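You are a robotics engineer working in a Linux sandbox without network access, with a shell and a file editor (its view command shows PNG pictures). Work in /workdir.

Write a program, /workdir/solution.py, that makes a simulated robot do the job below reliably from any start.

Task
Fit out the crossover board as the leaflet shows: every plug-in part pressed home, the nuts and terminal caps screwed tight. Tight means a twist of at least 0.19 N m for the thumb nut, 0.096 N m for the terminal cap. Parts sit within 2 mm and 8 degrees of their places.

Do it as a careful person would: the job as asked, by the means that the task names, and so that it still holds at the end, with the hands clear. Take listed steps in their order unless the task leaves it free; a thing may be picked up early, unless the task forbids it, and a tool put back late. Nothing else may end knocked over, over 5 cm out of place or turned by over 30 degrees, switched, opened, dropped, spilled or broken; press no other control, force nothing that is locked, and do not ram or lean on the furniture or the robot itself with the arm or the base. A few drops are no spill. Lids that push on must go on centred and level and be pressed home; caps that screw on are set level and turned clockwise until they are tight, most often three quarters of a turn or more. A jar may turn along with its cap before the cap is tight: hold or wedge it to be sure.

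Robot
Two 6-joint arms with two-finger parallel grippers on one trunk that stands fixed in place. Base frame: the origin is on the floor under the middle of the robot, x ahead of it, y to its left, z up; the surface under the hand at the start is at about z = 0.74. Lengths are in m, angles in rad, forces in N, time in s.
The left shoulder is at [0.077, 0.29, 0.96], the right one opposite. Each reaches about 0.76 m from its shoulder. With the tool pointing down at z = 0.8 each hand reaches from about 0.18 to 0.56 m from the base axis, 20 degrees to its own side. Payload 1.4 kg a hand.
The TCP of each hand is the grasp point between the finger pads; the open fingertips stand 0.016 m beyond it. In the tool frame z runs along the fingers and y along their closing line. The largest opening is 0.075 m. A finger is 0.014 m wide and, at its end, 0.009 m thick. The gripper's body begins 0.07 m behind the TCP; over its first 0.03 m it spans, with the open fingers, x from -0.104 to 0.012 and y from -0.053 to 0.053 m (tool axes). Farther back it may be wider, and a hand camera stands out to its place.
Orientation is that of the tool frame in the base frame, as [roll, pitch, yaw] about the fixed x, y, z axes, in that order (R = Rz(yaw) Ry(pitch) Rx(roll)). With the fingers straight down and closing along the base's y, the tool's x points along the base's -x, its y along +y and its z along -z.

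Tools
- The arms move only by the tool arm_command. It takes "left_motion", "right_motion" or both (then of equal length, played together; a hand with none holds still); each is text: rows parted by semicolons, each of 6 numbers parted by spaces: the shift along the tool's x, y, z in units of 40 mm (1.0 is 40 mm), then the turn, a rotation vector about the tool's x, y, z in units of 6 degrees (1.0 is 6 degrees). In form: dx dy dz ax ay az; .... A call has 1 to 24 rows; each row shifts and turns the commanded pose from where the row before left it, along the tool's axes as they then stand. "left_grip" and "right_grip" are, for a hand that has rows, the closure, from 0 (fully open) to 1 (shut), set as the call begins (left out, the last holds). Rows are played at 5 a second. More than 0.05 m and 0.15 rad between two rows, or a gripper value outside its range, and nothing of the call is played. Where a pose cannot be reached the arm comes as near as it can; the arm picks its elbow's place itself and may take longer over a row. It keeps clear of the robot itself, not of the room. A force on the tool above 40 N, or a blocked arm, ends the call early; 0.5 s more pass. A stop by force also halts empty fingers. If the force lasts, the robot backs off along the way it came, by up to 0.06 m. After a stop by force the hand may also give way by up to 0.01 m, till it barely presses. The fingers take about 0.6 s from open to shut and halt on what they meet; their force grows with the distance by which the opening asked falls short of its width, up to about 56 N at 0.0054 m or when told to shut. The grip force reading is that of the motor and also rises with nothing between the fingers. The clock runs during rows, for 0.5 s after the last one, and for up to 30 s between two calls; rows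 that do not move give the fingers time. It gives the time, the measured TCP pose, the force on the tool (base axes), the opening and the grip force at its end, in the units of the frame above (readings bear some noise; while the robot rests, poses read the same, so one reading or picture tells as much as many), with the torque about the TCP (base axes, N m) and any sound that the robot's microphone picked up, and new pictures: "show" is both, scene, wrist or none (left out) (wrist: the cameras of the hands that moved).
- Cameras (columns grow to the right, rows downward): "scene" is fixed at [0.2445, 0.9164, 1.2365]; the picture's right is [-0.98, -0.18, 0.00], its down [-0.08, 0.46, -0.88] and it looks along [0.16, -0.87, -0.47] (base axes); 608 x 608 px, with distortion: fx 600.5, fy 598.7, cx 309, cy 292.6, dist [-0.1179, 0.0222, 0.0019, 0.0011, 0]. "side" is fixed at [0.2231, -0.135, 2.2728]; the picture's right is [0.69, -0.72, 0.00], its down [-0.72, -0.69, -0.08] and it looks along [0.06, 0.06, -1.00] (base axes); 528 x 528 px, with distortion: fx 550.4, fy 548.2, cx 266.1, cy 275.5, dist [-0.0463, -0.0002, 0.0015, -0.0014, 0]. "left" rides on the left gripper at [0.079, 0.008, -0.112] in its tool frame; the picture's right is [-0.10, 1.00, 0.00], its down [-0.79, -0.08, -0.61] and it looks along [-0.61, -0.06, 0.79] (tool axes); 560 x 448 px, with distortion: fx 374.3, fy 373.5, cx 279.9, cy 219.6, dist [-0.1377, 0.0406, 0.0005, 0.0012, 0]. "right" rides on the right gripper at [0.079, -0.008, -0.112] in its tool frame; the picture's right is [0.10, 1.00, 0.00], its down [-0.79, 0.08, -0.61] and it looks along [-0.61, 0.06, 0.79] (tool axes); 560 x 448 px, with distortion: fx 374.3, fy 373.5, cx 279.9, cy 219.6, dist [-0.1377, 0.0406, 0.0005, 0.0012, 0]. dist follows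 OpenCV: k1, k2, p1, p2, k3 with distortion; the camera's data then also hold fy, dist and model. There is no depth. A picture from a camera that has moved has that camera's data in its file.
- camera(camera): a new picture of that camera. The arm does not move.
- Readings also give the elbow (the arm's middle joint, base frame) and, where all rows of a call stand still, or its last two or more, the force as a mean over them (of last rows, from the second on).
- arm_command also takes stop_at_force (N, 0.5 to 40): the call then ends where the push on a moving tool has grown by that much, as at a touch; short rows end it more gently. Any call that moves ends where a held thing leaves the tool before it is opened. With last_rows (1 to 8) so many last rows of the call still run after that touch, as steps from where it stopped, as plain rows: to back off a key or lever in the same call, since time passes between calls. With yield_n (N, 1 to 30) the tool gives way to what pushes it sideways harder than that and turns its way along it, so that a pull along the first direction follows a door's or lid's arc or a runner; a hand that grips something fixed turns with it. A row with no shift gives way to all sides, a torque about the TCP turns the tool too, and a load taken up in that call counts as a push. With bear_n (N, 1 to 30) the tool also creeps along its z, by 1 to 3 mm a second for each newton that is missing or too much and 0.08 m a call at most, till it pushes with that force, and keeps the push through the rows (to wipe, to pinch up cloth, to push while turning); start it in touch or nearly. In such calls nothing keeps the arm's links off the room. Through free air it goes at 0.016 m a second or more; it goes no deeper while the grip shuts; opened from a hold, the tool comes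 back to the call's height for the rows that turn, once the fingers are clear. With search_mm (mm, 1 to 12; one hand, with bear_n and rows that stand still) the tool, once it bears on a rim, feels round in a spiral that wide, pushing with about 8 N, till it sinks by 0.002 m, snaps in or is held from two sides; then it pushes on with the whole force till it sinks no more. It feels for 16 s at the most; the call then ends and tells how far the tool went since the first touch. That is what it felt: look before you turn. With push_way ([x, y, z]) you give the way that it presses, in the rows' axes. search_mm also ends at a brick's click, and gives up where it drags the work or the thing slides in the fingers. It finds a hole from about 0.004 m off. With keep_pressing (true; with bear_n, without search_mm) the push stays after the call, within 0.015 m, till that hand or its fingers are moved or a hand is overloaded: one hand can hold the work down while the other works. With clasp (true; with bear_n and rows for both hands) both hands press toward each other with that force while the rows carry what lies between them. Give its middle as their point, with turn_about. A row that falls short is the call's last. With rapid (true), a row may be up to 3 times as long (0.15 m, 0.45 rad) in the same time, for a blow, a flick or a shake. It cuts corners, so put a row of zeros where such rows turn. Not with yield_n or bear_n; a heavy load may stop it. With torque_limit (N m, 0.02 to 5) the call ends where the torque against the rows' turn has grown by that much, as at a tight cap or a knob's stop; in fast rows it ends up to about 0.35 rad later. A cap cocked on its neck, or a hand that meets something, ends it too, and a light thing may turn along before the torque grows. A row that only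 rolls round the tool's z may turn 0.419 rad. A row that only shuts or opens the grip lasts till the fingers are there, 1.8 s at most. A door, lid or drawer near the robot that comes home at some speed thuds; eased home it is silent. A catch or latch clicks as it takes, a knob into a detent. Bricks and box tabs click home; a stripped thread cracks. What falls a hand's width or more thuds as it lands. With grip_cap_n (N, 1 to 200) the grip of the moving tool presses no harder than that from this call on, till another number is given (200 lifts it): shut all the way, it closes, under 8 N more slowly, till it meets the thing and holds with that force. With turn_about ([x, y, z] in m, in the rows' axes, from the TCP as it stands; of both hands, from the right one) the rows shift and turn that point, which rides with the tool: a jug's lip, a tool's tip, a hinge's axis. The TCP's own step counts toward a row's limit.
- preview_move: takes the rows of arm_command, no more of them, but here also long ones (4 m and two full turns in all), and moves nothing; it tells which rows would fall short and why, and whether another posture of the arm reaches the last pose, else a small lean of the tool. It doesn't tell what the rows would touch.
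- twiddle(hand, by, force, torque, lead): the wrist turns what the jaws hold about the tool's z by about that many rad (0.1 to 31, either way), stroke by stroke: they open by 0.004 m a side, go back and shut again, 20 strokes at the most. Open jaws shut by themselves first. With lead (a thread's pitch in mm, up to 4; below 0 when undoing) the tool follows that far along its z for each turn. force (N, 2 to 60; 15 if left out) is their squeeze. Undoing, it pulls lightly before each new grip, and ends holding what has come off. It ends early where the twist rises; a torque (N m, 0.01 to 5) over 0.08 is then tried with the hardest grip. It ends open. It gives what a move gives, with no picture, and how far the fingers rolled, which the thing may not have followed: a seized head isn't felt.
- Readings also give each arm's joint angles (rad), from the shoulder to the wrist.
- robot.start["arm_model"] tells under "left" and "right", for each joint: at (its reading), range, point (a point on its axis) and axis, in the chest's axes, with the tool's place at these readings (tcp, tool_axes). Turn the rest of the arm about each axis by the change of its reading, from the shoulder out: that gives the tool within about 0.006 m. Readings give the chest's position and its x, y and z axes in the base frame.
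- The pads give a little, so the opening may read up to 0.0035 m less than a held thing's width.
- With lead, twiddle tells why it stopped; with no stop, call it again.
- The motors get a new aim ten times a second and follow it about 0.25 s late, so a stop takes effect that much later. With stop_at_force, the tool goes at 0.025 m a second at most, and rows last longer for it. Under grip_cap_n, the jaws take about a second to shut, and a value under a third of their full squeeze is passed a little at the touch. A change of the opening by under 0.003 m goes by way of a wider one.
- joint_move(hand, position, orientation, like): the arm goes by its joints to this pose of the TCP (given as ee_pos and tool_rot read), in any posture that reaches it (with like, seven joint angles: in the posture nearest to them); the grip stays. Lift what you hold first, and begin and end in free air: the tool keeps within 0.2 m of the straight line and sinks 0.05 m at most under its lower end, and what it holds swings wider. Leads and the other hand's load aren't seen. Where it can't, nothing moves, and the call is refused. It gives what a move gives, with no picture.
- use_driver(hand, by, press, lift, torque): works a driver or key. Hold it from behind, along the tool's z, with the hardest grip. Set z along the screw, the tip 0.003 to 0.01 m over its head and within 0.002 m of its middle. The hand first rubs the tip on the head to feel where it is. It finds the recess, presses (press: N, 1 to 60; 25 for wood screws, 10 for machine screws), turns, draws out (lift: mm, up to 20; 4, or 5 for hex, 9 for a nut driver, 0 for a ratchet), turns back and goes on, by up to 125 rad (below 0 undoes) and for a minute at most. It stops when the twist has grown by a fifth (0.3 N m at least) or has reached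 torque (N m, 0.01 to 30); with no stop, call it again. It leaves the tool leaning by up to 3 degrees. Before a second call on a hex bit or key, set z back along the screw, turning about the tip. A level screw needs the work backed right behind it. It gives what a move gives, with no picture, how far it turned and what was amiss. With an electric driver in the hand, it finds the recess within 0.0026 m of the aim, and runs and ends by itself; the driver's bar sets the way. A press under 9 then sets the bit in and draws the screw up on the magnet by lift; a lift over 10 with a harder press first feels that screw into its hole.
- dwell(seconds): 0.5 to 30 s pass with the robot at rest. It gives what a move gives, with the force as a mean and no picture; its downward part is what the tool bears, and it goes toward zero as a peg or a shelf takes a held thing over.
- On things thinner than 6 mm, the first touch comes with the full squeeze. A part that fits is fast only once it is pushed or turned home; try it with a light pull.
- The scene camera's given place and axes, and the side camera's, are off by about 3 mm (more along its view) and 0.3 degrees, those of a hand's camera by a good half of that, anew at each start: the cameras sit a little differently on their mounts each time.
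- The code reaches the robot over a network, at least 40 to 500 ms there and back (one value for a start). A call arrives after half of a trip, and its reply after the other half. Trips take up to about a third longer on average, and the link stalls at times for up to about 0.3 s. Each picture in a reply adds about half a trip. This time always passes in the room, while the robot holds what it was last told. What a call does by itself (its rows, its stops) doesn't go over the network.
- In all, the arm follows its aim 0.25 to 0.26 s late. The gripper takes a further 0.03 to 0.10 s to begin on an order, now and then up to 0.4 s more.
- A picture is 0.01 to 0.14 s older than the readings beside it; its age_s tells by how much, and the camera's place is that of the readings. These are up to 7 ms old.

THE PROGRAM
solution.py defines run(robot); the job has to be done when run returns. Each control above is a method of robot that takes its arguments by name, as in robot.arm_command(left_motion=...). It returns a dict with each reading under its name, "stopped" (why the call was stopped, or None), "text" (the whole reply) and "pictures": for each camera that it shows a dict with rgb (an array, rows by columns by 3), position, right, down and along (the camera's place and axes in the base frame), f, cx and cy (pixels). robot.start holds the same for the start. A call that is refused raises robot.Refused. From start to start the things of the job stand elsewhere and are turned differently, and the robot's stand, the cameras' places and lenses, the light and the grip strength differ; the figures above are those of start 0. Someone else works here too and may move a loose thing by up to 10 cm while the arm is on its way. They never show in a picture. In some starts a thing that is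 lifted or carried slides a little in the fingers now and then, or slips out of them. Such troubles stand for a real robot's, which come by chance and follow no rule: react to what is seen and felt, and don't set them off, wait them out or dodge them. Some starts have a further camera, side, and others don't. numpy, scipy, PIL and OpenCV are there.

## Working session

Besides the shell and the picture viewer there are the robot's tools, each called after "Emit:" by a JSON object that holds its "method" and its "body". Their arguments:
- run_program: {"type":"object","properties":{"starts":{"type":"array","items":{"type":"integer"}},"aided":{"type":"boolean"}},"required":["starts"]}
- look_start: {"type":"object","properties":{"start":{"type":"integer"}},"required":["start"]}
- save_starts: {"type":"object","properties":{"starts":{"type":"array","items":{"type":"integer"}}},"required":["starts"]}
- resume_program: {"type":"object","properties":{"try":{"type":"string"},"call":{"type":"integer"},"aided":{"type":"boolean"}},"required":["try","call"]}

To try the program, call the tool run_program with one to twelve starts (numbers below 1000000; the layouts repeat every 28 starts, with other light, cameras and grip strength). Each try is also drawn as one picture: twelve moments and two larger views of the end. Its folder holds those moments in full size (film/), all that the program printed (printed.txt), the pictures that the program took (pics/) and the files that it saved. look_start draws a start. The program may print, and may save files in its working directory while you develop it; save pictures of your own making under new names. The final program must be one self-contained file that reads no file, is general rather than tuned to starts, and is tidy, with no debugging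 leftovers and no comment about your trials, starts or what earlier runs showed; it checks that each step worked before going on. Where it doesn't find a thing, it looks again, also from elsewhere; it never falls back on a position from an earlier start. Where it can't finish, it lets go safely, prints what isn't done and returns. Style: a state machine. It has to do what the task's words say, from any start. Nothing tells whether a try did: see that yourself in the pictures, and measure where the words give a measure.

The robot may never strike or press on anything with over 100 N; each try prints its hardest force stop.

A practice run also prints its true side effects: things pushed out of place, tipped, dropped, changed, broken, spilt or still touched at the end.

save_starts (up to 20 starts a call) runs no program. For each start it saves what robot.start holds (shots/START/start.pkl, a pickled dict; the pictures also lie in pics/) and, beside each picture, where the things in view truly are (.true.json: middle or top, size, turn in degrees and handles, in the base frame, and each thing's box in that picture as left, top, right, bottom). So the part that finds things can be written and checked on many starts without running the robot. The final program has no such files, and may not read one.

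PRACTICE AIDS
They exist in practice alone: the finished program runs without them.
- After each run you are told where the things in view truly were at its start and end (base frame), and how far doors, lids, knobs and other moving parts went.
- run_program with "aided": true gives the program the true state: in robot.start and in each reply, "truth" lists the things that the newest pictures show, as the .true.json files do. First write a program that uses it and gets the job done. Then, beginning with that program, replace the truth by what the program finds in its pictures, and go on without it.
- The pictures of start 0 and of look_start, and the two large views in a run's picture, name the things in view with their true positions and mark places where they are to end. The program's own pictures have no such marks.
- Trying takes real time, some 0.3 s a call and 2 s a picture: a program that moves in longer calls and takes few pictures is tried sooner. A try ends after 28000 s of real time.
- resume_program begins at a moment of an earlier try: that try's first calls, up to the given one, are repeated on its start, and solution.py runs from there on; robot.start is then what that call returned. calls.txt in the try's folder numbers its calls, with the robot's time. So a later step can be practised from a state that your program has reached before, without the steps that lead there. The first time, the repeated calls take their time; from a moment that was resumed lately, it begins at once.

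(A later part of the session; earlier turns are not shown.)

Emit:
{"method": "run_program", "body": {"starts": [1,4,6,7,10,11], "aided": true}}

```text
start 1: the program ran to its end; ended at 374 s after 174 calls; force stops 0; side effects: xo nut2 is still touched; picture: runs/031_start1/film.png
truly, at the start (base frame, m): large coil middle [0.419, -0.329, 0.753], turned 83.0 degrees; medium coil middle [0.589, -0.353, 0.751], turned -110.0 degrees; small coil middle [0.587, -0.143, 0.749], turned 42.0 degrees; film capacitor middle [0.584, 0.251, 0.748], turned -80.0 degrees; box capacitor middle [0.607, 0.047, 0.746], turned -113.0 degrees; film capacitor middle [0.68, 0.489, 0.748], turned 12.0 degrees; can capacitor middle [0.505, 0.193, 0.761], turned 155.0 degrees; cement resistor middle [0.436, 0.421, 0.746], turned 83.0 degrees; power resistor middle [0.349, 0.415, 0.746], turned -105.0 degrees; cement resistor middle [0.666, 0.325, 0.746], turned 62.0 degrees; tweeter fuse middle [0.351, 0.229, 0.745], turned -128.0 degrees; link plug middle [0.602, 0.501, 0.746], turned 162.0 degrees; load plug middle [0.538, 0.464, 0.749], turned -98.0 degrees; thumb nut middle [0.364, -0.187, 0.746], turned -165.0 degrees; thumb nut middle [0.36, -0.417, 0.746], turned 17.0 degrees; thumb nut middle [0.483, -0.212, 0.746], turned -106.0 degrees
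truly, at the end (base frame, m): large coil middle [0.506, 0.125, 0.769], turned 84.0 degrees; medium coil middle [0.506, 0.04, 0.767], turned 67.0 degrees; small coil middle [0.505, -0.034, 0.765], turned 65.0 degrees; film capacitor middle [0.584, 0.251, 0.748], turned -80.0 degrees; box capacitor middle [0.607, 0.047, 0.746], turned -113.0 degrees; film capacitor middle [0.68, 0.489, 0.748], turned 12.0 degrees; can capacitor middle [0.505, 0.193, 0.761], turned 155.0 degrees; cement resistor middle [0.436, 0.421, 0.746], turned 83.0 degrees; power resistor middle [0.349, 0.415, 0.746], turned -105.0 degrees; cement resistor middle [0.666, 0.325, 0.746], turned 62.0 degrees; tweeter fuse middle [0.351, 0.229, 0.745], turned -128.0 degrees; link plug middle [0.602, 0.501, 0.746], turned 162.0 degrees; load plug middle [0.538, 0.464, 0.749], turned -98.0 degrees; thumb nut middle [0.364, -0.187, 0.746], turned -165.0 degrees; thumb nut middle [0.36, -0.417, 0.746], turned 17.0 degrees; thumb nut middle [0.386, 0.025, 0.836], turned 16.0 degrees
SET_DOWN: there is no room for the thumb nut
SET_DOWN: there is no room for the thumb nut
SET_DOWN: there is no room for the thumb nut
SET_DOWN: there is no room for the thumb nut
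SET_DOWN: there is no room for the thumb nut
SET_DOWN: there is no room for the thumb nut
SET_DOWN: there is no room for the thumb nut
SET_DOWN: there is no room for the thumb nut
FINISH: there is no room for the thumb nut
FINISH: there is no room for the thumb nut
FINISH: there is no room for the thumb nut
Not done: the thumb nut at x = 55 mm, y = 105 mm on the board
Not done: the thumb nut at x = 55 mm, y = 20 mm on the board
Not done: the thumb nut at x = 55 mm, y = -55 mm on the board
Not done: the red terminal cap at x = 62 mm, y = -124 mm on the board
Not done: the black terminal cap at x = 4 mm, y = -124 mm on the board
Not done: the film capacitor at x = -10 mm, y = 115 mm on the board
Not done: the film capacitor at x = -10 mm, y = 15 mm on the board
Not done: the box capacitor at x = -10 mm, y = 65 mm on the board
Not done: the can capacitor at x = -10 mm, y = -35 mm on the board
Not done: the link plug at x = -10 mm, y = -78 mm on the board
Not done: the cement resistor at x = -62 mm, y = 115 mm on the board
Not done: the power resistor at x = -62 mm, y = 65 mm on the board
Not done: the cement resistor at x = -62 mm, y = 15 mm on the board
Not done: the tweeter fuse at x = -62 mm, y = -40 mm on the board
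Not done: the load plug at x = -62 mm, y = -105 mm on the board

start 4: the program ran to its end; ended at 714 s after 355 calls; force stops 0; side effects: none; picture: runs/031_start4/film.png
truly, at the start (base frame, m): large coil middle [0.426, -0.529, 0.753], turned -43.0 degrees; medium coil middle [0.317, -0.309, 0.751], turned -30.0 degrees; small coil middle [0.516, -0.502, 0.749], turned -76.0 degrees; film capacitor middle [0.592, 0.182, 0.748], turned 82.0 degrees; box capacitor middle [0.32, 0.346, 0.746], turned -122.0 degrees; film capacitor middle [0.535, 0.133, 0.748], turned 73.0 degrees; can capacitor middle [0.62, 0.237, 0.751], turned 6.0 degrees; cement resistor middle [0.345, 0.246, 0.746], turned 22.0 degrees; power resistor middle [0.316, 0.094, 0.746], turned -80.0 degrees; cement resistor middle [0.57, 0.309, 0.746], turned 154.0 degrees; tweeter fuse middle [0.342, 0.147, 0.745], turned -93.0 degrees; link plug middle [0.595, -0.002, 0.746], turned 160.0 degrees; load plug middle [0.327, -0.167, 0.749], turned -175.0 degrees; thumb nut middle [0.327, -0.08, 0.746], turned 158.0 degrees; thumb nut middle [0.414, -0.279, 0.746], turned 13.0 degrees; thumb nut middle [0.348, -0.421, 0.746], turned -27.0 degrees
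truly, at the end (base frame, m): large coil middle [0.505, 0.024, 0.769], turned -7.0 degrees; medium coil middle [0.505, -0.061, 0.767], turned -90.0 degrees; small coil middle [0.505, -0.136, 0.765], turned -31.0 degrees; film capacitor middle [0.592, 0.182, 0.748], turned 82.0 degrees; box capacitor middle [0.32, 0.346, 0.746], turned -122.0 degrees; film capacitor middle [0.535, 0.133, 0.748], turned 73.0 degrees; can capacitor middle [0.62, 0.237, 0.751], turned 6.0 degrees; cement resistor middle [0.345, 0.246, 0.746], turned 22.0 degrees; power resistor middle [0.316, 0.094, 0.746], turned -80.0 degrees; cement resistor middle [0.57, 0.309, 0.746], turned 154.0 degrees; tweeter fuse middle [0.342, 0.147, 0.745], turned -93.0 degrees; link plug middle [0.595, -0.002, 0.746], turned 160.0 degrees; load plug middle [0.327, -0.167, 0.749], turned -175.0 degrees; thumb nut middle [0.327, -0.08, 0.746], turned 158.0 degrees; thumb nut middle [0.505, -0.06, 0.79], turned 16.0 degrees; thumb nut middle [0.505, 0.025, 0.788], turned 134.0 degrees
 clear way
LOCATE: there is no clear way
LOCATE: there is no clear way
LOCATE: there is no clear way
LOCATE: there is no clear way
LOCATE: there is no clear way
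LOCATE: there is no clear way
LOCATE: there is no clear way
LOCATE: there is no clear way
LOCATE: there is no clear way
LOCATE: there is no clear way
LOCATE: there is no clear way
LOCATE: there is no clear way
LOCATE: there is no clear way
LOCATE: there is no clear way
LOCATE: there is no clear way
LOCATE: there is no clear way
LOCATE: there is no clear way
LOCATE: there is no clear way
LOCATE: there is no clear way
LOCATE: there is no clear way
LOCATE: there is no clear way
LOCATE: there is no clear way
LOCATE: there is no clear way
LOCATE: there is no clear way
LOCATE: there is no clear way
LOCATE: there is no clear way
LOCATE: there is no clear way
LOCATE: there is no clear way
LOCATE: there is no clear way
LOCATE: there is no clear way
LOCATE: there is no clear way
LOCATE: there is no clear way
LOCATE: there is no clear way
LOCATE: there is no clear way
LOCATE: there is no clear way
LOCATE: there is no clear way
LOCATE: there is no clear way
LOCATE: there is no clear way
LOCATE: there is no clear way
LOCATE: there is no clear way
LOCATE: there is no clear way
LOCATE: there is no clear way
LOCATE: there is no clear way
LOCATE: there is no clear way
LOCATE: there is no clear way
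LOCATE: there is no clear way
LOCATE: there is no clear way
REVIEW: there is no clear way
REVIEW: there is no clear way
FINISH: there is no clear way
FINISH: there is no clear way
FINISH: there is no clear way
Not done: the thumb nut at x = 55 mm, y = 20 mm on the board
Not done: the thumb nut at x = 55 mm, y = -55 mm on the board
Not done: the red terminal cap at x = 62 mm, y = -124 mm on the board
Not done: the black terminal cap at x = 4 mm, y = -124 mm on the board
Not done: the film capacitor at x = -10 mm, y = 115 mm on the board
Not done: the film capacitor at x = -10 mm, y = 15 mm on the board
Not done: the box capacitor at x = -10 mm, y = 65 mm on the board
Not done: the can capacitor at x = -10 mm, y = -35 mm on the board
Not done: the link plug at x = -10 mm, y = -78 mm on the board
Not done: the cement resistor at x = -62 mm, y = 115 mm on the board
Not done: the power resistor at x = -62 mm, y = 65 mm on the board
Not done: the cement resistor at x = -62 mm, y = 15 mm on the board
Not done: the tweeter fuse at x = -62 mm, y = -40 mm on the board
Not done: the load plug at x = -62 mm, y = -105 mm on the board

start 6: the program ran to its end; ended at 3602 s after 1405 calls; force stops 0; side effects: none; picture: runs/031_start6/film.png
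truly, at the start (base frame, m): large coil middle [0.458, -0.332, 0.753], turned -93.0 degrees; medium coil middle [0.265, -0.172, 0.751], turned -29.0 degrees; small coil middle [0.706, -0.35, 0.749], turned -54.0 degrees; film capacitor middle [0.529, -0.037, 0.748], turned 106.0 degrees; box capacitor middle [0.295, 0.18, 0.746], turned -132.0 degrees; film capacitor middle [0.286, 0.264, 0.748], turned -19.0 degrees; can capacitor middle [0.493, 0.266, 0.751], turned -5.0 degrees; cement resistor middle [0.543, 0.309, 0.746], turned 121.0 degrees; power resistor middle [0.502, 0.398, 0.746], turned -4.0 degrees; cement resistor middle [0.288, 0.122, 0.746], turned 155.0 degrees; tweeter fuse middle [0.559, 0.41, 0.745], turned 166.0 degrees; link plug middle [0.625, 0.206, 0.746], turned 95.0 degrees; load plug middle [0.492, 0.106, 0.749], turned -31.0 degrees; thumb nut middle [0.361, -0.275, 0.746], turned 3.0 degrees; thumb nut middle [0.535, -0.312, 0.746], turned -10.0 degrees; thumb nut middle [0.388, -0.53, 0.746], turned 137.0 degrees
truly, at the end (base frame, m): large coil middle [0.455, 0.025, 0.769], turned -24.0 degrees; medium coil middle [0.454, -0.06, 0.767], turned 159.0 degrees; small coil middle [0.706, -0.35, 0.749], turned -54.0 degrees; film capacitor middle [0.39, 0.036, 0.774], turned -90.0 degrees; box capacitor middle [0.39, -0.015, 0.771], turned 90.0 degrees; film capacitor middle [0.39, -0.065, 0.774], turned -90.0 degrees; can capacitor middle [0.39, -0.115, 0.777], turned -90.0 degrees; cement resistor middle [0.338, -0.065, 0.774], turned 90.0 degrees; power resistor middle [0.338, -0.014, 0.776], turned 90.0 degrees; cement resistor middle [0.338, 0.034, 0.774], turned 90.0 degrees; tweeter fuse middle [0.338, -0.12, 0.771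], turned -90.0 degrees; link plug middle [0.39, -0.158, 0.772], turned -90.0 degrees; load plug middle [0.338, -0.185, 0.772], turned -90.0 degrees; thumb nut middle [0.361, -0.275, 0.746], turned 3.0 degrees; thumb nut middle [0.455, -0.06, 0.784], turned -11.0 degrees; thumb nut middle [0.455, 0.025, 0.788], turned -90.0 degrees
PICK: the red terminal cap is not where it was
SET_DOWN: a pose is out of reach
FIT: the cement resistor does not go in
FIT: the cement resistor does not go in
Not done: the small coil at x = 55 mm, y = -55 mm on the board
Not done: the thumb nut at x = 55 mm, y = -55 mm on the board

start 7: the program ran to its end; ended at 376 s after 181 calls; force stops 0; side effects: xo nut1 is still touched; picture: runs/031_start7/film.png
truly, at the start (base frame, m): large coil middle [0.457, -0.242, 0.753], turned 9.0 degrees; medium coil middle [0.656, -0.281, 0.751], turned 164.0 degrees; small coil middle [0.375, 0.022, 0.749], turned -68.0 degrees; film capacitor middle [0.666, 0.414, 0.748], turned 73.0 degrees; box capacitor middle [0.506, 0.325, 0.746], turned 177.0 degrees; film capacitor middle [0.607, 0.279, 0.748], turned 47.0 degrees; can capacitor middle [0.407, 0.204, 0.751], turned -131.0 degrees; cement resistor middle [0.622, 0.206, 0.746], turned 134.0 degrees; power resistor middle [0.709, 0.332, 0.746], turned 143.0 degrees; cement resistor middle [0.485, 0.245, 0.746], turned 97.0 degrees; tweeter fuse middle [0.391, 0.267, 0.745], turned -39.0 degrees; link plug middle [0.392, 0.452, 0.746], turned 165.0 degrees; load plug middle [0.498, 0.511, 0.749], turned 77.0 degrees; thumb nut middle [0.464, -0.424, 0.746], turned 127.0 degrees; thumb nut middle [0.619, -0.018, 0.746], turned 42.0 degrees; thumb nut middle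 [0.456, -0.153, 0.746], turned -163.0 degrees
truly, at the end (base frame, m): large coil middle [0.555, 0.124, 0.769], turned -15.0 degrees; medium coil middle [0.554, 0.04, 0.767], turned -5.0 degrees; small coil middle [0.555, -0.035, 0.765], turned 38.0 degrees; film capacitor middle [0.666, 0.414, 0.748], turned 73.0 degrees; box capacitor middle [0.506, 0.325, 0.746], turned 177.0 degrees; film capacitor middle [0.607, 0.279, 0.748], turned 47.0 degrees; can capacitor middle [0.407, 0.204, 0.751], turned -131.0 degrees; cement resistor middle [0.622, 0.206, 0.746], turned 134.0 degrees; power resistor middle [0.709, 0.332, 0.746], turned 143.0 degrees; cement resistor middle [0.485, 0.245, 0.746], turned 97.0 degrees; tweeter fuse middle [0.391, 0.267, 0.745], turned -39.0 degrees; link plug middle [0.392, 0.452, 0.746], turned 165.0 degrees; load plug middle [0.498, 0.511, 0.749], turned 77.0 degrees; thumb nut middle [0.464, -0.424, 0.746], turned 127.0 degrees; thumb nut middle [0.543, -0.051, 0.848], turned 119.0 degrees; thumb nut middle [0.456, -0.153, 0.746], turned -163.0 degrees
PICK: the fingers have met something
SET_DOWN: there is no room for the thumb nut
SET_DOWN: there is no room for the thumb nut
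SET_DOWN: there is no room for the thumb nut
SET_DOWN: there is no room for the thumb nut
SET_DOWN: there is no room for the thumb nut
SET_DOWN: there is no room for the thumb nut
SET_DOWN: there is no room for the thumb nut
SET_DOWN: there is no room for the thumb nut
FINISH: there is no room for the thumb nut
FINISH: there is no room for the thumb nut
FINISH: there is no room for the thumb nut
Not done: the thumb nut at x = 55 mm, y = 105 mm on the board
Not done: the thumb nut at x = 55 mm, y = 20 mm on the board
Not done: the thumb nut at x = 55 mm, y = -55 mm on the board
Not done: the red terminal cap at x = 62 mm, y = -124 mm on the board
Not done: the black terminal cap at x = 4 mm, y = -124 mm on the board
Not done: the film capacitor at x = -10 mm, y = 115 mm on the board
Not done: the film capacitor at x = -10 mm, y = 15 mm on the board
Not done: the box capacitor at x = -10 mm, y = 65 mm on the board
Not done: the can capacitor at x = -10 mm, y = -35 mm on the board
Not done: the link plug at x = -10 mm, y = -78 mm on the board
Not done: the cement resistor at x = -62 mm, y = 115 mm on the board
Not done: the power resistor at x = -62 mm, y = 65 mm on the board
Not done: the cement resistor at x = -62 mm, y = 15 mm on the board
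Not done: the tweeter fuse at x = -62 mm, y = -40 mm on the board
Not done: the load plug at x = -62 mm, y = -105 mm on the board

start 10: the program ran to its end; ended at 4153 s after 1604 calls; force stops 0; side effects: none; picture: runs/031_start10/film.png
truly, at the start (base frame, m): large coil middle [0.374, -0.375, 0.753], turned 108.0 degrees; medium coil middle [0.264, -0.33, 0.751], turned -146.0 degrees; small coil middle [0.288, -0.145, 0.749], turned 31.0 degrees; film capacitor middle [0.253, 0.419, 0.748], turned -171.0 degrees; box capacitor middle [0.49, 0.469, 0.746], turned -170.0 degrees; film capacitor middle [0.258, 0.35, 0.748], turned -106.0 degrees; can capacitor middle [0.493, 0.57, 0.751], turned -99.0 degrees; cement resistor middle [0.511, 0.363, 0.746], turned -85.0 degrees; power resistor middle [0.298, 0.646, 0.746], turned -132.0 degrees; cement resistor middle [0.36, 0.285, 0.755], turned 180.0 degrees; tweeter fuse middle [0.487, 0.304, 0.745], turned 100.0 degrees; link plug middle [0.342, 0.588, 0.746], turned -90.0 degrees; load plug middle [0.263, 0.504, 0.749], turned -93.0 degrees; thumb nut middle [0.444, -0.12, 0.746], turned 36.0 degrees; thumb nut middle [0.323, -0.074, 0.746], turned -22.0 degrees; thumb nut middle [0.51, 0.078, 0.746], turned -45.0 degrees
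truly, at the end (base frame, m): large coil middle [0.405, 0.225, 0.769], turned -120.0 degrees; medium coil middle [0.405, 0.14, 0.767], turned -34.0 degrees; small coil middle [0.404, 0.064, 0.765], turned -119.0 degrees; film capacitor middle [0.34, 0.235, 0.774], turned -90.0 degrees; box capacitor middle [0.34, 0.185, 0.771], turned -90.0 degrees; film capacitor middle [0.34, 0.135, 0.774], turned 90.0 degrees; can capacitor middle [0.34, 0.085, 0.777], turned -90.0 degrees; cement resistor middle [0.288, 0.235, 0.774], turned 90.0 degrees; power resistor middle [0.288, 0.185, 0.776], turned 90.0 degrees; cement resistor middle [0.288, 0.135, 0.774], turned -90.0 degrees; tweeter fuse middle [0.288, 0.08, 0.771], turned 90.0 degrees; link plug middle [0.34, 0.042, 0.772], turned -90.0 degrees; load plug middle [0.288, 0.015, 0.772], turned 90.0 degrees; thumb nut middle [0.405, 0.065, 0.78], turned 112.0 degrees; thumb nut middle [0.405, 0.14, 0.784], turned 149.0 degrees; thumb nut middle [0.405, 0.225, 0.788], turned 118.0 degrees
FIT: the black terminal cap does not go in
FIT: the black terminal cap does not go in
FIT: the black terminal cap does not go in
FIT: the black terminal cap does not go in
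FIT: the black terminal cap does not go in
FIT: the black terminal cap does not go in
FIT: the black terminal cap does not go in
FIT: the black terminal cap does not go in
FIT: the black terminal cap does not go in
FIT: the black terminal cap does not go in
FIT: the black terminal cap does not go in
FIT: the black terminal cap does not go in
FIT: a move was stopped in row 5 (right hand): the arm was blocked; the commanded pose is now the measured one
FIT: a move was stopped in row 5 (right hand): the arm was blocked; the commanded pose is now the measured one
FIT: a move was stopped in row 5 (right hand): the arm was blocked; the commanded pose is now the measured one
DECIDE: the hands cannot meet
FIT: the load plug does not go in
FIT: the black terminal cap does not go in
FIT: the black terminal cap does not go in
FIT: the black terminal cap does not go in
FIT: the black terminal cap does not go in
PICK: the fingers have met something
FIT: the black terminal cap does not go in
FIT: the black terminal cap does not go in
FIT: the black terminal cap does not go in
FIT: the black terminal cap does not go in
FIT: the black terminal cap does not go in
FIT: the black terminal cap does not go in
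FIT: the black terminal cap does not go in
FIT: the black terminal cap does not go in
FIT: the black terminal cap does not go in
FIT: the black terminal cap does not go in
FIT: the black terminal cap does not go in
FIT: the black terminal cap does not go in
FIT: the black terminal cap does not go in
FIT: the black terminal cap does not go in
FIT: the black terminal cap does not go in
FIT: the black terminal cap does not go in
FIT: the black terminal cap does not go in
FIT: the black terminal cap does not go in
FIT: the black terminal cap does not go in
Not done: the black terminal cap at x = 4 mm, y = -124 mm on the board

start 11: the program ran to its end; ended at 2707 s after 1259 calls; force stops 0; side effects: none; picture: runs/031_start11/film.png
truly, at the start (base frame, m): large coil middle [0.35, -0.344, 0.753], turned 152.0 degrees; medium coil middle [0.379, -0.457, 0.751], turned 163.0 degrees; small coil middle [0.526, -0.393, 0.749], turned 58.0 degrees; film capacitor middle [0.303, 0.407, 0.748], turned 45.0 degrees; box capacitor middle [0.594, 0.285, 0.746], turned -124.0 degrees; film capacitor middle [0.36, 0.491, 0.748], turned -170.0 degrees; can capacitor middle [0.529, 0.099, 0.751], turned -79.0 degrees; cement resistor middle [0.407, 0.16, 0.752], turned -132.0 degrees; power resistor middle [0.292, 0.179, 0.746], turned -29.0 degrees; cement resistor middle [0.397, 0.391, 0.746], turned -80.0 degrees; tweeter fuse middle [0.504, 0.219, 0.745], turned 55.0 degrees; link plug middle [0.568, 0.227, 0.746], turned 165.0 degrees; load plug middle [0.266, 0.0, 0.749], turned -27.0 degrees; thumb nut middle [0.633, -0.235, 0.746], turned 92.0 degrees; thumb nut middle [0.425, -0.205, 0.746], turned 15.0 degrees; thumb nut middle [0.37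, -0.262, 0.746], turned -162.0 degrees
truly, at the end (base frame, m): large coil middle [0.455, 0.074, 0.769], turned -177.0 degrees; medium coil middle [0.455, -0.01, 0.767], turned 50.0 degrees; small coil middle [0.455, -0.086, 0.765], turned -119.0 degrees; film capacitor middle [0.39, -0.015, 0.774], turned 90.0 degrees; box capacitor middle [0.39, 0.034, 0.772], turned 90.0 degrees; film capacitor middle [0.39, 0.085, 0.774], turned 90.0 degrees; can capacitor middle [0.39, -0.065, 0.777], turned -90.0 degrees; cement resistor middle [0.338, -0.015, 0.774], turned -90.0 degrees; power resistor middle [0.338, 0.035, 0.776], turned 90.0 degrees; cement resistor middle [0.338, 0.085, 0.774], turned 90.0 degrees; tweeter fuse middle [0.338, -0.07, 0.771], turned 90.0 degrees; link plug middle [0.39, -0.108, 0.772], turned 90.0 degrees; load plug middle [0.338, -0.134, 0.773], turned 90.0 degrees; thumb nut middle [0.455, -0.01, 0.784], turned 134.0 degrees; thumb nut middle [0.455, 0.075, 0.788], turned -16.0 degrees; thumb nut middle [0.455, -0.086, 0.78], turned -42.0 degrees
FIT: a move was stopped in row 7 (right hand): the held thing left the tool; the commanded pose is now the measured one
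TIGHTEN: the thumb nut does not sit as it should
TIGHTEN: the thumb nut does not get tight
TIGHTEN: the thumb nut does not sit as it should
TIGHTEN: the thumb nut does not get tight
TIGHTEN: the thumb nut does not get tight
TIGHTEN: the thumb nut does not get tight
TIGHTEN: the thumb nut does not get tight
TIGHTEN: the thumb nut does not get tight
TIGHTEN: the thumb nut does not get tight
TIGHTEN: the thumb nut does not get tight
DECIDE: the hands cannot meet
FIT: the cement resistor does not go in
FIT: the cement resistor does not go in
FIT: the cement resistor does not go in
FIT: the cement resistor does not go in
FIT: the load plug does not go in
TIGHTEN: the thumb nut does not get tight
TIGHTEN: the thumb nut does not get tight
TIGHTEN: the thumb nut does not get tight
TIGHTEN: the thumb nut does not get tight
TIGHTEN: the thumb nut does not get tight
TIGHTEN: the thumb nut does not get tight
TIGHTEN: the thumb nut does not get tight
TIGHTEN: the thumb nut does not get tight
TIGHTEN: the thumb nut does not get tight
TIGHTEN: the thumb nut does not get tight
TIGHTEN: the thumb nut does not get tight
TIGHTEN: the thumb nut does not get tight
TIGHTEN: the thumb nut does not get tight
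TIGHTEN: the thumb nut does not get tight
TIGHTEN: the thumb nut does not get tight
TIGHTEN: the thumb nut does not get tight
TIGHTEN: the thumb nut does not get tight
TIGHTEN: the thumb nut does not get tight
TIGHTEN: the thumb nut does not get tight
TIGHTEN: the thumb nut does not get tight
TIGHTEN: the thumb nut does not get tight
TIGHTEN: the thumb nut does not get tight
TIGHTEN: the thumb nut does not get tight
TIGHTEN: the thumb nut does not get tight
Not done: the thumb nut at x = 55 mm, y = -55 mm on the board
```

```bash
cd /workdir; for s in 1 7; do echo == $s; grep -n "" runs/031_start$s/log.txt | sed -n '/LOCATE thumb/,$p' | head -48 | cut -c1-200; done
```

```text
== 1
91:#133 t306 cpu20 LOCATE thumb nut
92:    measure thumb nut 2 True [32.9, -232.6, -9.4] up [0.01, 0.0, 1.0] score 1.66  
93:#135 t311 cpu20 PICK 
94:    pick right closing [0.5, 0.87, 0.0] z [0.55, -0.32, -0.77] at [-9.1, 5.3, 12.7] down -0.77
95:    refit #136 0.77 [0.9, 0.8, 0.1, -0.1, 0.2, 0.2]
96:    settle #140 [0.2, 0.6, 1.6]
97:    took #144 right [26.0, 26.0] 24.0
98:    refit #145 0.84 [0.1, -0.3, 0.4, 0.3, 0.5, 0.0]
99:      hold TRUE [0.7, 0.8, 0.2] yaw -17 tilt 0 vs 1
100:#145 t327 cpu21 DECIDE 
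101:#145 t327 cpu21 SET_DOWN 
102:!!! SET_DOWN: there is no room for the thumb nut
103:#145 t327 cpu21 RECOVER 
104:#146 t329 cpu21 EXAMINE 
105:    refit #149 0.79 [0.0, 0.1, -0.0, 0.0, -0.1, 0.0]
106:      hold TRUE [1.5, -0.5, 0.6] yaw -16 tilt 38 vs 37
107:    refit #149 0.68 [1.7, 0.7, -1.0, -1.6, -1.0, -0.0]
108:    examined [0.0, 0.1, -0.0, 0.0, -0.1, 0.0]
109:#149 t336 cpu21 DECIDE 
110:#149 t336 cpu21 SET_DOWN 
111:!!! SET_DOWN: there is no room for the thumb nut
112:#149 t336 cpu21 RECOVER 
113:#150 t338 cpu21 EXAMINE 
114:    refit #153 0.81 [-0.1, -0.1, -0.1, 0.3, 0.9, 0.0]
115:      hold TRUE [0.6, 0.1, 0.1] yaw -18 tilt 18 vs 18
116:    refit #153 0.72 [0.1, -0.1, -0.4, 0.2, 0.5, 0.0]
117:    examined [-0.1, -0.1, -0.1, 0.3, 0.9, 0.0]
118:#153 t342 cpu22 DECIDE 
119:#153 t342 cpu22 SET_DOWN 
120:!!! SET_DOWN: there is no room for the thumb nut
121:#153 t342 cpu22 RECOVER 
122:#154 t344 cpu22 EXAMINE 
123:    short #156 right 8.8 [6.0, 1.0, 4.0, -19.0, 8.0, 3.0]
124:    refit #158 0.81 [-0.0, 0.1, 0.0, -0.3, -0.6, -0.0]
125:      hold TRUE [1.6, -1.0, 0.9] yaw -16 tilt 48 vs 47
126:    refit #158 0.76 [0.4, -1.7, 0.3, 0.0, 0.4, 0.0]
127:    examined [-0.0, 0.1, 0.0, -0.3, -0.6, -0.0]
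128:#158 t350 cpu22 DECIDE 
129:#158 t350 cpu22 SET_DOWN 
130:!!! SET_DOWN: there is no room for the thumb nut
131:#158 t350 cpu22 RECOVER 
132:#159 t352 cpu22 SET_DOWN 
133:!!! SET_DOWN: there is no room for the thumb nut
134:#159 t352 cpu22 RECOVER 
135:#160 t354 cpu22 EXAMINE 
136:    refit #163 0.79 [-0.2, 0.1, -0.0, 0.2, 0.5, 0.0]
137:      hold TRUE [0.7, 0.2, 0.6] yaw -24 tilt 46 vs 46
138:    refit #163 0.6 [-0.3, -0.0, 0.3, -0.0, 0.0, -0.0]
== 7
92:#139 t308 cpu21 LOCATE thumb nut
93:    measure thumb nut 2 True [119.3, -37.6, -9.9] up [0.01, -0.0, 1.0] score 1.69  
94:    measure thumb nut 3 True [119.1, -37.6, -9.5] up [-0.0, -0.0, 1.0] score 1.75  
95:#143 t319 cpu21 PICK 
96:    pick right closing [-0.11, 0.99, 0.0] z [0.64, 0.08, -0.77] at [-1.8, -0.3, 11.5] down -0.77
97:    refit #144 0.68 [-0.0, 0.1, -0.1, -0.0, -0.0, -0.0]
98:    settle #149 [1.0, 0.8, 2.1]
99:    took #154 right [26.1, 26.1] 24.6
100:    refit #155 0.74 [0.4, -0.0, -0.0, -0.2, 0.5, 0.0]
101:      hold TRUE [-0.9, 0.0, 0.9] yaw -51 tilt 1 vs 1
102:#155 t338 cpu22 SET_DOWN 
103:!!! SET_DOWN: there is no room for the thumb nut
104:#155 t338 cpu22 RECOVER 
105:#156 t340 cpu22 EXAMINE 
106:    refit #158 0.78 [0.5, 0.0, -0.3, -0.1, 0.6, 0.0]
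107:      hold TRUE [0.5, -1.1, 0.2] yaw -43 tilt 36 vs 35
108:    refit #158 0.76 [0.2, 0.4, -0.4, 0.0, 1.0, 0.0]
109:    examined [0.5, 0.0, -0.3, -0.1, 0.6, 0.0]
110:#158 t344 cpu23 DECIDE 
111:#158 t344 cpu23 SET_DOWN 
112:!!! SET_DOWN: there is no room for the thumb nut
113:#158 t344 cpu23 RECOVER 
114:#159 t346 cpu23 EXAMINE 
115:    refit #163 0.78 [0.2, 0.3, -0.3, 0.2, -2.2, -0.0]
116:      hold TRUE [0.2, -1.7, 1.2] yaw -50 tilt 32 vs 33
117:    refit #163 0.69 [0.1, -0.4, -0.5, -0.4, 2.3, 0.0]
118:    examined [0.2, 0.3, -0.3, 0.2, -2.2, -0.0]
119:#163 t351 cpu23 DECIDE 
120:#163 t351 cpu23 SET_DOWN 
121:!!! SET_DOWN: there is no room for the thumb nut
122:#163 t351 cpu23 RECOVER 
123:#164 t353 cpu23 EXAMINE 
124:    short #166 right 8.7 [9.0, -8.0, -9.0, 2.0, 8.0, 3.0]
125:    refit #168 0.8 [0.3, 0.1, -0.1, 0.1, 0.8, 0.0]
126:      hold TRUE [-0.3, -1.4, 1.7] yaw -81 tilt 62 vs 62
127:    refit #168 0.69 [-0.3, 0.6, -0.2, 0.3, 0.1, 0.0]
128:    examined [0.3, 0.1, -0.1, 0.1, 0.8, 0.0]
129:#168 t358 cpu24 DECIDE 
130:#168 t358 cpu24 SET_DOWN 
131:!!! SET_DOWN: there is no room for the thumb nut
132:#168 t358 cpu24 RECOVER 
133:#169 t360 cpu24 SET_DOWN 
134:!!! SET_DOWN: there is no room for the thumb nut
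135:#169 t360 cpu24 RECOVER 
136:#170 t361 cpu24 EXAMINE 
137:    refit #172 0.82 [-0.2, -0.2, 0.1, 0.1, -0.8, -0.0]
138:      hold TRUE [0.5, -1.3, 0.6] yaw -44 tilt 78 vs 78
139:    refit #172 0.68 [-0.2, 0.1, 0.8, -0.3, -0.1, -0.0]
```

```bash
cd /workdir; grep -n -B28 -A6 -m1 '!!!' runs/031_start4/log.txt | cut -c1-200; cat dev/state.py | head -60
```

```text
84-      wrench #150 True 0.4 F 53.5
85-    seen thumb  True 1 0.73 0.8 [-0.1, -0.2, -0.2] h 0.0 TRUE [-0.6, 1.1, 0.1] yaw 44 tilt 0 vs 0
86-#152 t427 cpu15 LOCATE thumb nut
87-    anchor #152 left [-5.0, -15.0, 16.0, -5.0, -4.0, 3.0]
88-    measure thumb nut 2 False [-36.1, -198.7, -9.5] up [0.0, 0.0, 1.0] score 0.84  
89-    measure thumb nut 3 False [-36.1, -198.7, -9.5] up [0.0, 0.0, 1.0] score 0.84  
90-#157 t437 cpu16 SEARCH thumb nut
91-    stock 5 [('thumb ', [-98.0, -218.0], 1.4), ('black ', [1.0, -248.0], 2.0), ('load p', [-121.0, -89.0], 1.5)]
92-#162 t447 cpu18 LOCATE thumb nut
93-    measure thumb nut 2 True [-97.0, -218.0, -11.0] up [-0.0, -0.0, 1.0] score 1.43  
94-#164 t453 cpu18 PICK 
95-    pick right closing [0.97, 0.26, -0.0] z [0.05, -0.18, -0.98] at [-0.8, 2.9, 15.2] down -0.98
96-    refit #165 0.76 [-0.4, -0.4, 0.1, -0.1, 0.0, -0.0]
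97-    settle #169 [-1.5, 0.4, -0.5]
98-    settle #173 [-1.8, 0.4, -0.8]
99-    took #174 right [26.0, 26.0] 24.6
100-    refit #175 0.75 [0.2, -0.6, 0.4, -1.4, -0.2, 0.0]
101-      hold TRUE [-1.1, 1.6, 2.0] yaw -69 tilt 1 vs 1
102-#175 t468 cpu18 DECIDE 
103-#175 t468 cpu18 FIT 
104-    refit #177 0.74 [-0.1, -0.2, 0.1, 3.0, 0.8, -0.0]
105-      hold TRUE [-0.7, 0.2, 1.5] yaw -69 tilt 1 vs 3
106-    hover right learned True trim [-0.7, -0.1, -0.2, 0.1, 0.1, 0.0] tool z [-0.07, 0.14, -0.99]
107-    touch #178 aim [0.0, 0.0, 0.0] got [-0.1, -0.3, -0.1] z 4.7 TRUE [-0.5, 0.6, 1.5] yaw -67 tilt 0 vs 1
108-    swing #180 right 202.5 got 202.4 z 33.2 tilt -0.98 op 24.1 
109-    release right off [0.4, -1.2, 4.5] tool x [-0.14, 0.97, -0.22] z [-0.01, -0.23, -0.97]
110-    seen thumb  True 1 0.6 0.82 [0.3, -0.0, 0.3] h 4.7 TRUE [-0.5, 0.9, 1.5] yaw -89 tilt 0 vs 0
111-#183 t495 cpu18 TIGHTEN thumb nut
112:!!! TIGHTEN: there is no clear way
113-#183 t495 cpu18 RECOVER 
114-#184 t496 cpu18 TIGHTEN thumb nut
115-!!! TIGHTEN: there is no clear way
116-#184 t496 cpu18 RECOVER 
117-#185 t498 cpu18 TIGHTEN thumb nut
118-!!! TIGHTEN: there is no clear way
"""Replay a run and pickle the rig's state (at calls, or on entering methods) so it can be loaded under the current sources."""
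import sys,pickle,io,copy,numpy as np
sys.path[:0]=['/workdir/dev','/workdir/src']
def save(run,uptos,methods=()):
    import replay as RP
    def prepare(S,R):
        def hook(cls,name,always):
            old=getattr(cls,name)
            def new(self,*a,**k):
                if always or R.n in uptos: dump(self,R.n,name*always,a if always else ())
                return old(self,*a,**k)
            setattr(cls,name,new)
        hook(S.Rig,'call',False);hook(S.Mover,'picture',False)
        for name in methods: hook(S.Fitter,name,True)
    def dump(m,n,name,a):
        d={k:v for k,v in m.__dict__.items() if k not in('robot','reply')};d['args']=a
        pickle.dump(d,open(f'/tmp/state_{run.split("_")[0]}_{run.split("start")[1]}_{n}{name}.pkl','wb'));print('saved',n,name,flush=True)
    RP.replay(run,max(uptos),prepare=prepare)
def load(run,n):
    import n_main as N, replay as RP,os
    class U(pickle.Unpickler):
        def find_class(s,mod,name): return getattr(N,name) if mod=='sol' else super().find_class(mod,name)
    f=f'/tmp/state_{run.split("_")[0]}_{run.split("start")[1]}_{n}.pkl'
    d=U(open(f if os.path.exists(f) else f'/tmp/state_{run[:3]}_{n}.pkl','rb')).load()
    m=N.Fitter.__new__(N.Fitter);m.__dict__.update(d);m.robot=RP.Replay(run) if os.path.exists(f'/workdir/runs/{run}/pics') else None
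    def fix(x):
        if isinstance(x,N.Place): return next(q for q in N.PLACES if (q.x,q.y,q.z)==(x.x,x.y,x.z))
        if isinstance(x,N.Kind): return next(k for k in N.KINDS if k.name==x.name)
        if isinstance(x,N.Part): x.kind=fix(x.kind);x.place=fix(x.place)
        return x
    for p in m.parts+m.spares: fix(p)
    c=m.calibration
    if 'foot' not in c.arms['left']:
        old=N.inv(c.arms['base']);c.state=np.zeros(64);c.state[:2]=(old[:2,3]-c.USUAL[:2])/70;c.arms=c.unpack(c.state);c.fit(8)
    m.args=[fix(a) for a in d.get('args',())]
    return m
if __name__=='__main__': save(sys.argv[1],[int(a) for a in sys.argv[2:] if a.isdigit()],[a for a in sys.argv[2:] if not a.isdigit()])
```

```bash
cd /workdir; cat dev/replay.py; cat src/a_geom.py | sed -n 60,135p; cat src/d_calib.py
```

```text
import sys,os,importlib.util,tempfile
sys.path.insert(0,'/workdir/dev')
from rec import calls,load
import numpy as np
class Done(BaseException): pass
class Replay:
    class Refused(Exception): pass
    def __init__(s,run,upto=None):
        s.C=calls(run);s.n=0;s.upto=upto or len(s.C)-1;s.start=s.full(0)
    def full(s,n):
        r=dict(s.C[n][2]);r['pictures']={k:load(p) for k,p in r['pictures'].items()};return r
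    def __getattr__(s,name):
        def call(**a):
            if s.n>=s.upto: raise Done()
            s.n+=1
            if s.C[s.n][0]!=name: print('DIVERGED at',s.n,s.C[s.n][0],name);raise Done()
            if isinstance(s.C[s.n][2],str): raise s.Refused(s.C[s.n][2])
            return s.full(s.n)
        return call
def module(path):
    spec=importlib.util.spec_from_file_location('sol',path);S=importlib.util.module_from_spec(spec);sys.modules['sol']=S;spec.loader.exec_module(S);return S
def replay(run,upto=None,path=None,prepare=None):
    """Returns the module, the rig, and the views (call number, side, view)."""
    d=f'/workdir/runs/{run}';S=module(path or d+'/solution.py');R=Replay(run,upto);rigs=[];views=[]
    init,view=S.Rig.__init__,S.Rig.view
    def init2(self,*a): rigs.append(self);init(self,*a)
    def view2(self,arm,p): v=view(self,arm,p);v.file=p['file'];views.append((R.n,arm.side,v));return v
    S.Rig.__init__,S.Rig.view=init2,view2
    if prepare: prepare(S,R)
    here=os.getcwd();os.makedirs('/tmp/replay',exist_ok=True);os.chdir('/tmp/replay')
    try: S.run(R)
    except Done: pass
    os.chdir(here);return S,rigs[0],views
    T = shift(origin)
    T[:3, :3] = np.stack([np.cross(y, z), y, z], -1)
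    return T


def unit(v):
    v = np.asarray(v, float)
    return v / (norm(v)[..., None] + 1e-12)


def norm(v):
    return np.sqrt(np.sum(np.square(v), -1))


def wrap(angle, period=2 * np.pi):
    return (angle + period / 2) % period - period / 2


def downward(point, yaw=0.0, tilt=0.0):
    """Tool pose that points down, tilted by tilt towards the heading yaw."""
    return shift(point) @ turn(2, yaw) @ turn(1, np.pi - np.asarray(tilt))


# -------------------------------------------------------------- kinematics
# Joint angles: base, shoulder, elbow, wrist pitch, wrist yaw, roll; alike for both arms.

SHOULDER, UPPER_ARM, FOREARM, FOREARM_BEND, WRIST = 20.0, 264.0, 252.2, 0.2402, 74.0
HAND = np.array([44.0, 0.0, 166.3])
JOINT_LOW = np.array([-2.5, -1.53, 0.36, -1.53, -1.53, -2.05])
JOINT_HIGH = np.array([2.5, 2.05, 3.05, 1.53, 1.53, 2.05])


def arm_points(q):
    """Shoulder, elbow, wrist pitch joint and wrist centre, from the arm's base."""
    pitch = np.stack([q[..., 1], q[..., 1] + q[..., 2] - FOREARM_BEND, q[..., 1:4].sum(-1)], -1)
    links = np.array([UPPER_ARM, FOREARM, WRIST])
    zero = np.zeros(q.shape[:-1] + (1,))
    out = SHOULDER + np.concatenate([zero, np.cumsum(links * np.sin(pitch), -1)], -1)
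    up = np.concatenate([zero, np.cumsum(links * np.cos(pitch), -1)], -1)
    return np.stack([out * np.cos(q[..., :1]), out * np.sin(q[..., :1]), up], -1)


def forward(q):
    T = turn(2, q[..., 0]) @ turn(1, q[..., 1:4].sum(-1)) @ turn(0, q[..., 4]) @ turn(2, q[..., 5])
    T[..., :3, 3] = arm_points(q)[..., 3, :] + T[..., :3, :3] @ HAND
    return T


def inverse(T):
    """Joint angles for a tool pose; beyond reach the elbow's angle falls below its range."""
    centre = T[..., :3, 3] - T[..., :3, :3] @ HAND
    heading = np.arctan2(centre[..., 1], centre[..., 0])
    M = turn(2, -heading) @ T
    pitch = np.arctan2(M[..., 0, 2], M[..., 2, 2]) % (2 * np.pi)
    out = np.hypot(centre[..., 0], centre[..., 1]) - SHOULDER - WRIST * np.sin(pitch)
    up = centre[..., 2] - WRIST * np.cos(pitch)
    cosine = (out ** 2 + up ** 2 - UPPER_ARM ** 2 - FOREARM ** 2) / (2 * UPPER_ARM * FOREARM)
    bend = np.arccos(np.clip(cosine, -1, 1))
    shoulder = np.arctan2(out, up) - np.arctan2(FOREARM * np.sin(bend), UPPER_ARM + FOREARM * np.cos(bend))
    elbow = bend + FOREARM_BEND
    return np.stack([heading, shoulder, elbow - np.maximum(cosine - 1, 0), pitch - shoulder - elbow,
                     -np.arcsin(np.clip(M[..., 1, 2], -1, 1)), np.arctan2(M[..., 1, 0], M[..., 1, 1])], -1)


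def joint_room(q):
    """Distance of the nearest joint from the end of its range."""
    return np.minimum(q - JOINT_LOW, JOINT_HIGH - q).min(-1)


def weight_torques(q):
    """Rough torques (N m) of the arm's own weight."""
    pitch = q[..., 1:4].sum(-1)
    wrist = (0.82 + 0.47 * np.cos(q[..., 4])) * np.sin(pitch)
    elbow = wrist + 4.6 * np.sin(q[..., 1] + q[..., 2] - FOREARM_BEND)
    shoulder = elbow + 7.8 * np.sin(q[..., 1])
    return np.stack([0 * wrist, shoulder, elbow, wrist, 0.47 * np.sin(q[..., 4]) * np.cos(pitch), 0 * wrist], -1)
from c_view import *


# -------------------------------------------------------------- calibration

SIDES = ('left', 'right')
ARM_BASE = {'left': shift([60, 300, 960]), 'right': shift([60, -300, 960])}
MOUNT = {side: frame([-0.0975 * sign, 0.9952, 0], [-0.6094, -0.0597 * sign, 0.7906], [79, 8 * sign, -112])
         for side, sign in zip(SIDES, (1, -1))}
PIVOT = shift([0, 0, 150])
SEAT_SPREAD = np.array([1.2, 1.2, 2.0, 0.2 * DEG, 0.2 * DEG, 0.2 * DEG])


def read_pose(reply, side):
    pose = shift(1000 * np.asarray(reply[side + '_ee_pos'], float))
    pose[:3, :3] = Rotation.from_euler('xyz', reply[side + '_tool_rot']).as_matrix()
    return pose


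class Calibration:
    """What the joints' readings mean in the board frame, fitted to the hand cameras' views of the board.

    The unknowns are the board's place and turn, and for each arm the error of its base, the joints' zeros,
    their sag under the arm's weight, their backlash, and the seat of its camera. The robot has been trued up in
    the middle of its reach, so that there the joints' errors turn the tool but hardly shift it."""

    MIDDLE = inverse(downward([400, 0, -70]))
    ARM_USUAL = DEG * np.concatenate([[0, 0, 0, 0, -0.7, 0], np.zeros(6), [0, 0.07, 0.08, 0.65, 0.8, 0], [-0.12] + [-0.03] * 5, np.zeros(6)])
    ARM_SPREAD = np.concatenate([[1.5] * 3, DEG * np.array([0.3, 0.5, 0.3]), DEG * np.array([0.8, 0.8, 0.8, 4, 4, 4]),
                                 DEG * np.array([0.01, 0.07, 0.1, 0.25, 0.3, 0.01]), [0.04 * DEG] * 6, SEAT_SPREAD])
    USUAL = np.concatenate([[425, 0, 756, 0], ARM_USUAL, ARM_USUAL])
    SPREAD = np.concatenate([[70, 70, 4, 4 * DEG], ARM_SPREAD, ARM_SPREAD])
    MISFIT = np.diag(np.array([0.3] * 3 + [0.08 * DEG] * 3) ** 2)

    def __init__(self):
        self.sightings = {side: [] for side in SIDES}
        self.seats = {}
        self.state = np.zeros(len(self.USUAL))
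        self.covariance = np.eye(len(self.USUAL))
        self.arms = self.unpack(self.state)

    def unpack(self, state):
        values = self.USUAL + state * self.SPREAD
        to_board = inv(shift(values[..., :3]) @ turn(2, values[..., 3]))
        arms = {'base': to_board}
        for side, v in zip(SIDES, (values[..., 4:34], values[..., 34:])):
            arm = dict(foot=to_board @ ARM_BASE[side], zero=v[..., 6:12], sag=v[..., 12:18], lash=v[..., 18:24],
                       mount=MOUNT[side] @ twist(v[..., 24:]))
            base = twist(v[..., :6])
            drift = base @ forward(self.corrected(arm, self.MIDDLE)) - forward(self.MIDDLE)
            arms[side] = arm | dict(origin=arm['foot'] @ shift(v[..., :3] - drift[..., :3, 3]) @ base)
        return arms

    @staticmethod
    def corrected(arm, joints, sense=0.0):
        return joints + arm['zero'] + arm['sag'] * weight_torques(joints) + arm['lash'] * sense

    def tool(self, side, joints, sense=0.0, arms=None):
        arm = (arms or self.arms)[side]
        return arm['origin'] @ forward(self.corrected(arm, joints, sense))

    def camera(self, side, joints, sense=0.0, arms=None):
        return self.tool(side, joints, sense, arms) @ (arms or self.arms)[side]['mount']

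    def joints(self, side, pose):
        """Readings at which the tool truly has this pose."""
        arm = self.arms[side]
        true = inverse(inv(arm['origin']) @ pose) - arm['zero']
        return true - arm['sag'] * weight_torques(true - arm['sag'] * weight_torques(true))

    def variants(self):
        """The present fit, and one copy of it for a small step in each unknown."""
        steps = np.vstack([np.zeros(len(self.state)), 1e-3 * np.eye(len(self.state))])
        return self.unpack((self.state + steps)[:, None])

    def doubt(self, side, joints):
        """How far (mm) a point ahead of the camera may lie from where it is expected."""
        poses = self.camera(side, joints, 0.0, self.variants())[:, 0] @ shift([0, 0, 220])
        J = (poses[1:, :3, 3] - poses[0, :3, 3]).T / 1e-3
        return np.sqrt(np.linalg.eigvalsh(J @ self.covariance @ J.T)[-1] + 0.25)

    def add(self, side, joints, sense, pose, information):
        covariance = np.linalg.inv(information + 1e-3 * np.eye(6)) + self.MISFIT
        self.sightings[side].append((joints, sense, inv(pose @ PIVOT), np.linalg.cholesky(np.linalg.inv(covariance)).T))

    def misfits(self, side, arms):
        joints, sense, seen, whiten = (np.array(column) for column in zip(*self.sightings[side]))
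        return np.einsum('nij,...nj->...ni', whiten, untwist(seen @ self.camera(side, joints, sense, arms) @ PIVOT))

    def fit(self, rounds=2):
        for _ in range(rounds):
            arms = self.variants()
            matrix, vector = np.eye(len(self.state)), self.state.copy()
            errors = [self.misfits(side, arms) for side in SIDES if self.sightings[side]]
            errors += [untwist(inv(seat) @ arms[side]['mount']) @ whiten.T for side, (seat, whiten) in self.seats.items()]
            for error in errors:
                size = np.mean(error[0] ** 2, -1, keepdims=True)
                error = error / np.sqrt(1 + size / max(4, 4 * np.median(size)))
                J = (error[1:] - error[0]).reshape(len(self.state), -1) / 1e-3
                matrix += J @ J.T
                vector += J @ error[0].ravel()
            self.covariance = np.linalg.inv(matrix)
            self.state = self.state - self.covariance @ vector
        self.arms = self.unpack(self.state)
```

```bash
cd /workdir; cp solution.py /tmp/sol_031.py; ls runs/031_start1; (python dev/state.py 031_start1 146 best_way plan_way lay_aside; python dev/state.py 031_start7 156 best_way lay_aside) 2>&1 | grep saved | tr '\n' ' ' & python dev/state.py 031_start4 183 184 2>&1 | tail -2; wait
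```

```text
calls.pkl
calls.txt
film
film.png
fits.pkl
log.txt
pics
printed.txt
solution.py
TIGHTEN: there is no clear way
saved 184 
saved 46 best_way saved 46 plan_way saved 54 plan_way saved 64 best_way saved 64 plan_way saved 73 plan_way saved 73 lay_aside saved 73 best_way saved 73 plan_way saved 81 best_way saved 81 plan_way saved 90 plan_way saved 90 lay_aside saved 90 best_way saved 90 plan_way saved 98 best_way saved 98 plan_way saved 108 plan_way saved 117 best_way saved 117 plan_way saved 127 plan_way saved 135 best_way saved 135 plan_way saved 145 plan_way saved 145 lay_aside saved 146  saved 47 best_way saved 71 best_way saved 82 best_way saved 92 lay_aside saved 92 best_way saved 100 best_way saved 120 best_way saved 143 best_way saved 155 lay_aside saved 156  
```

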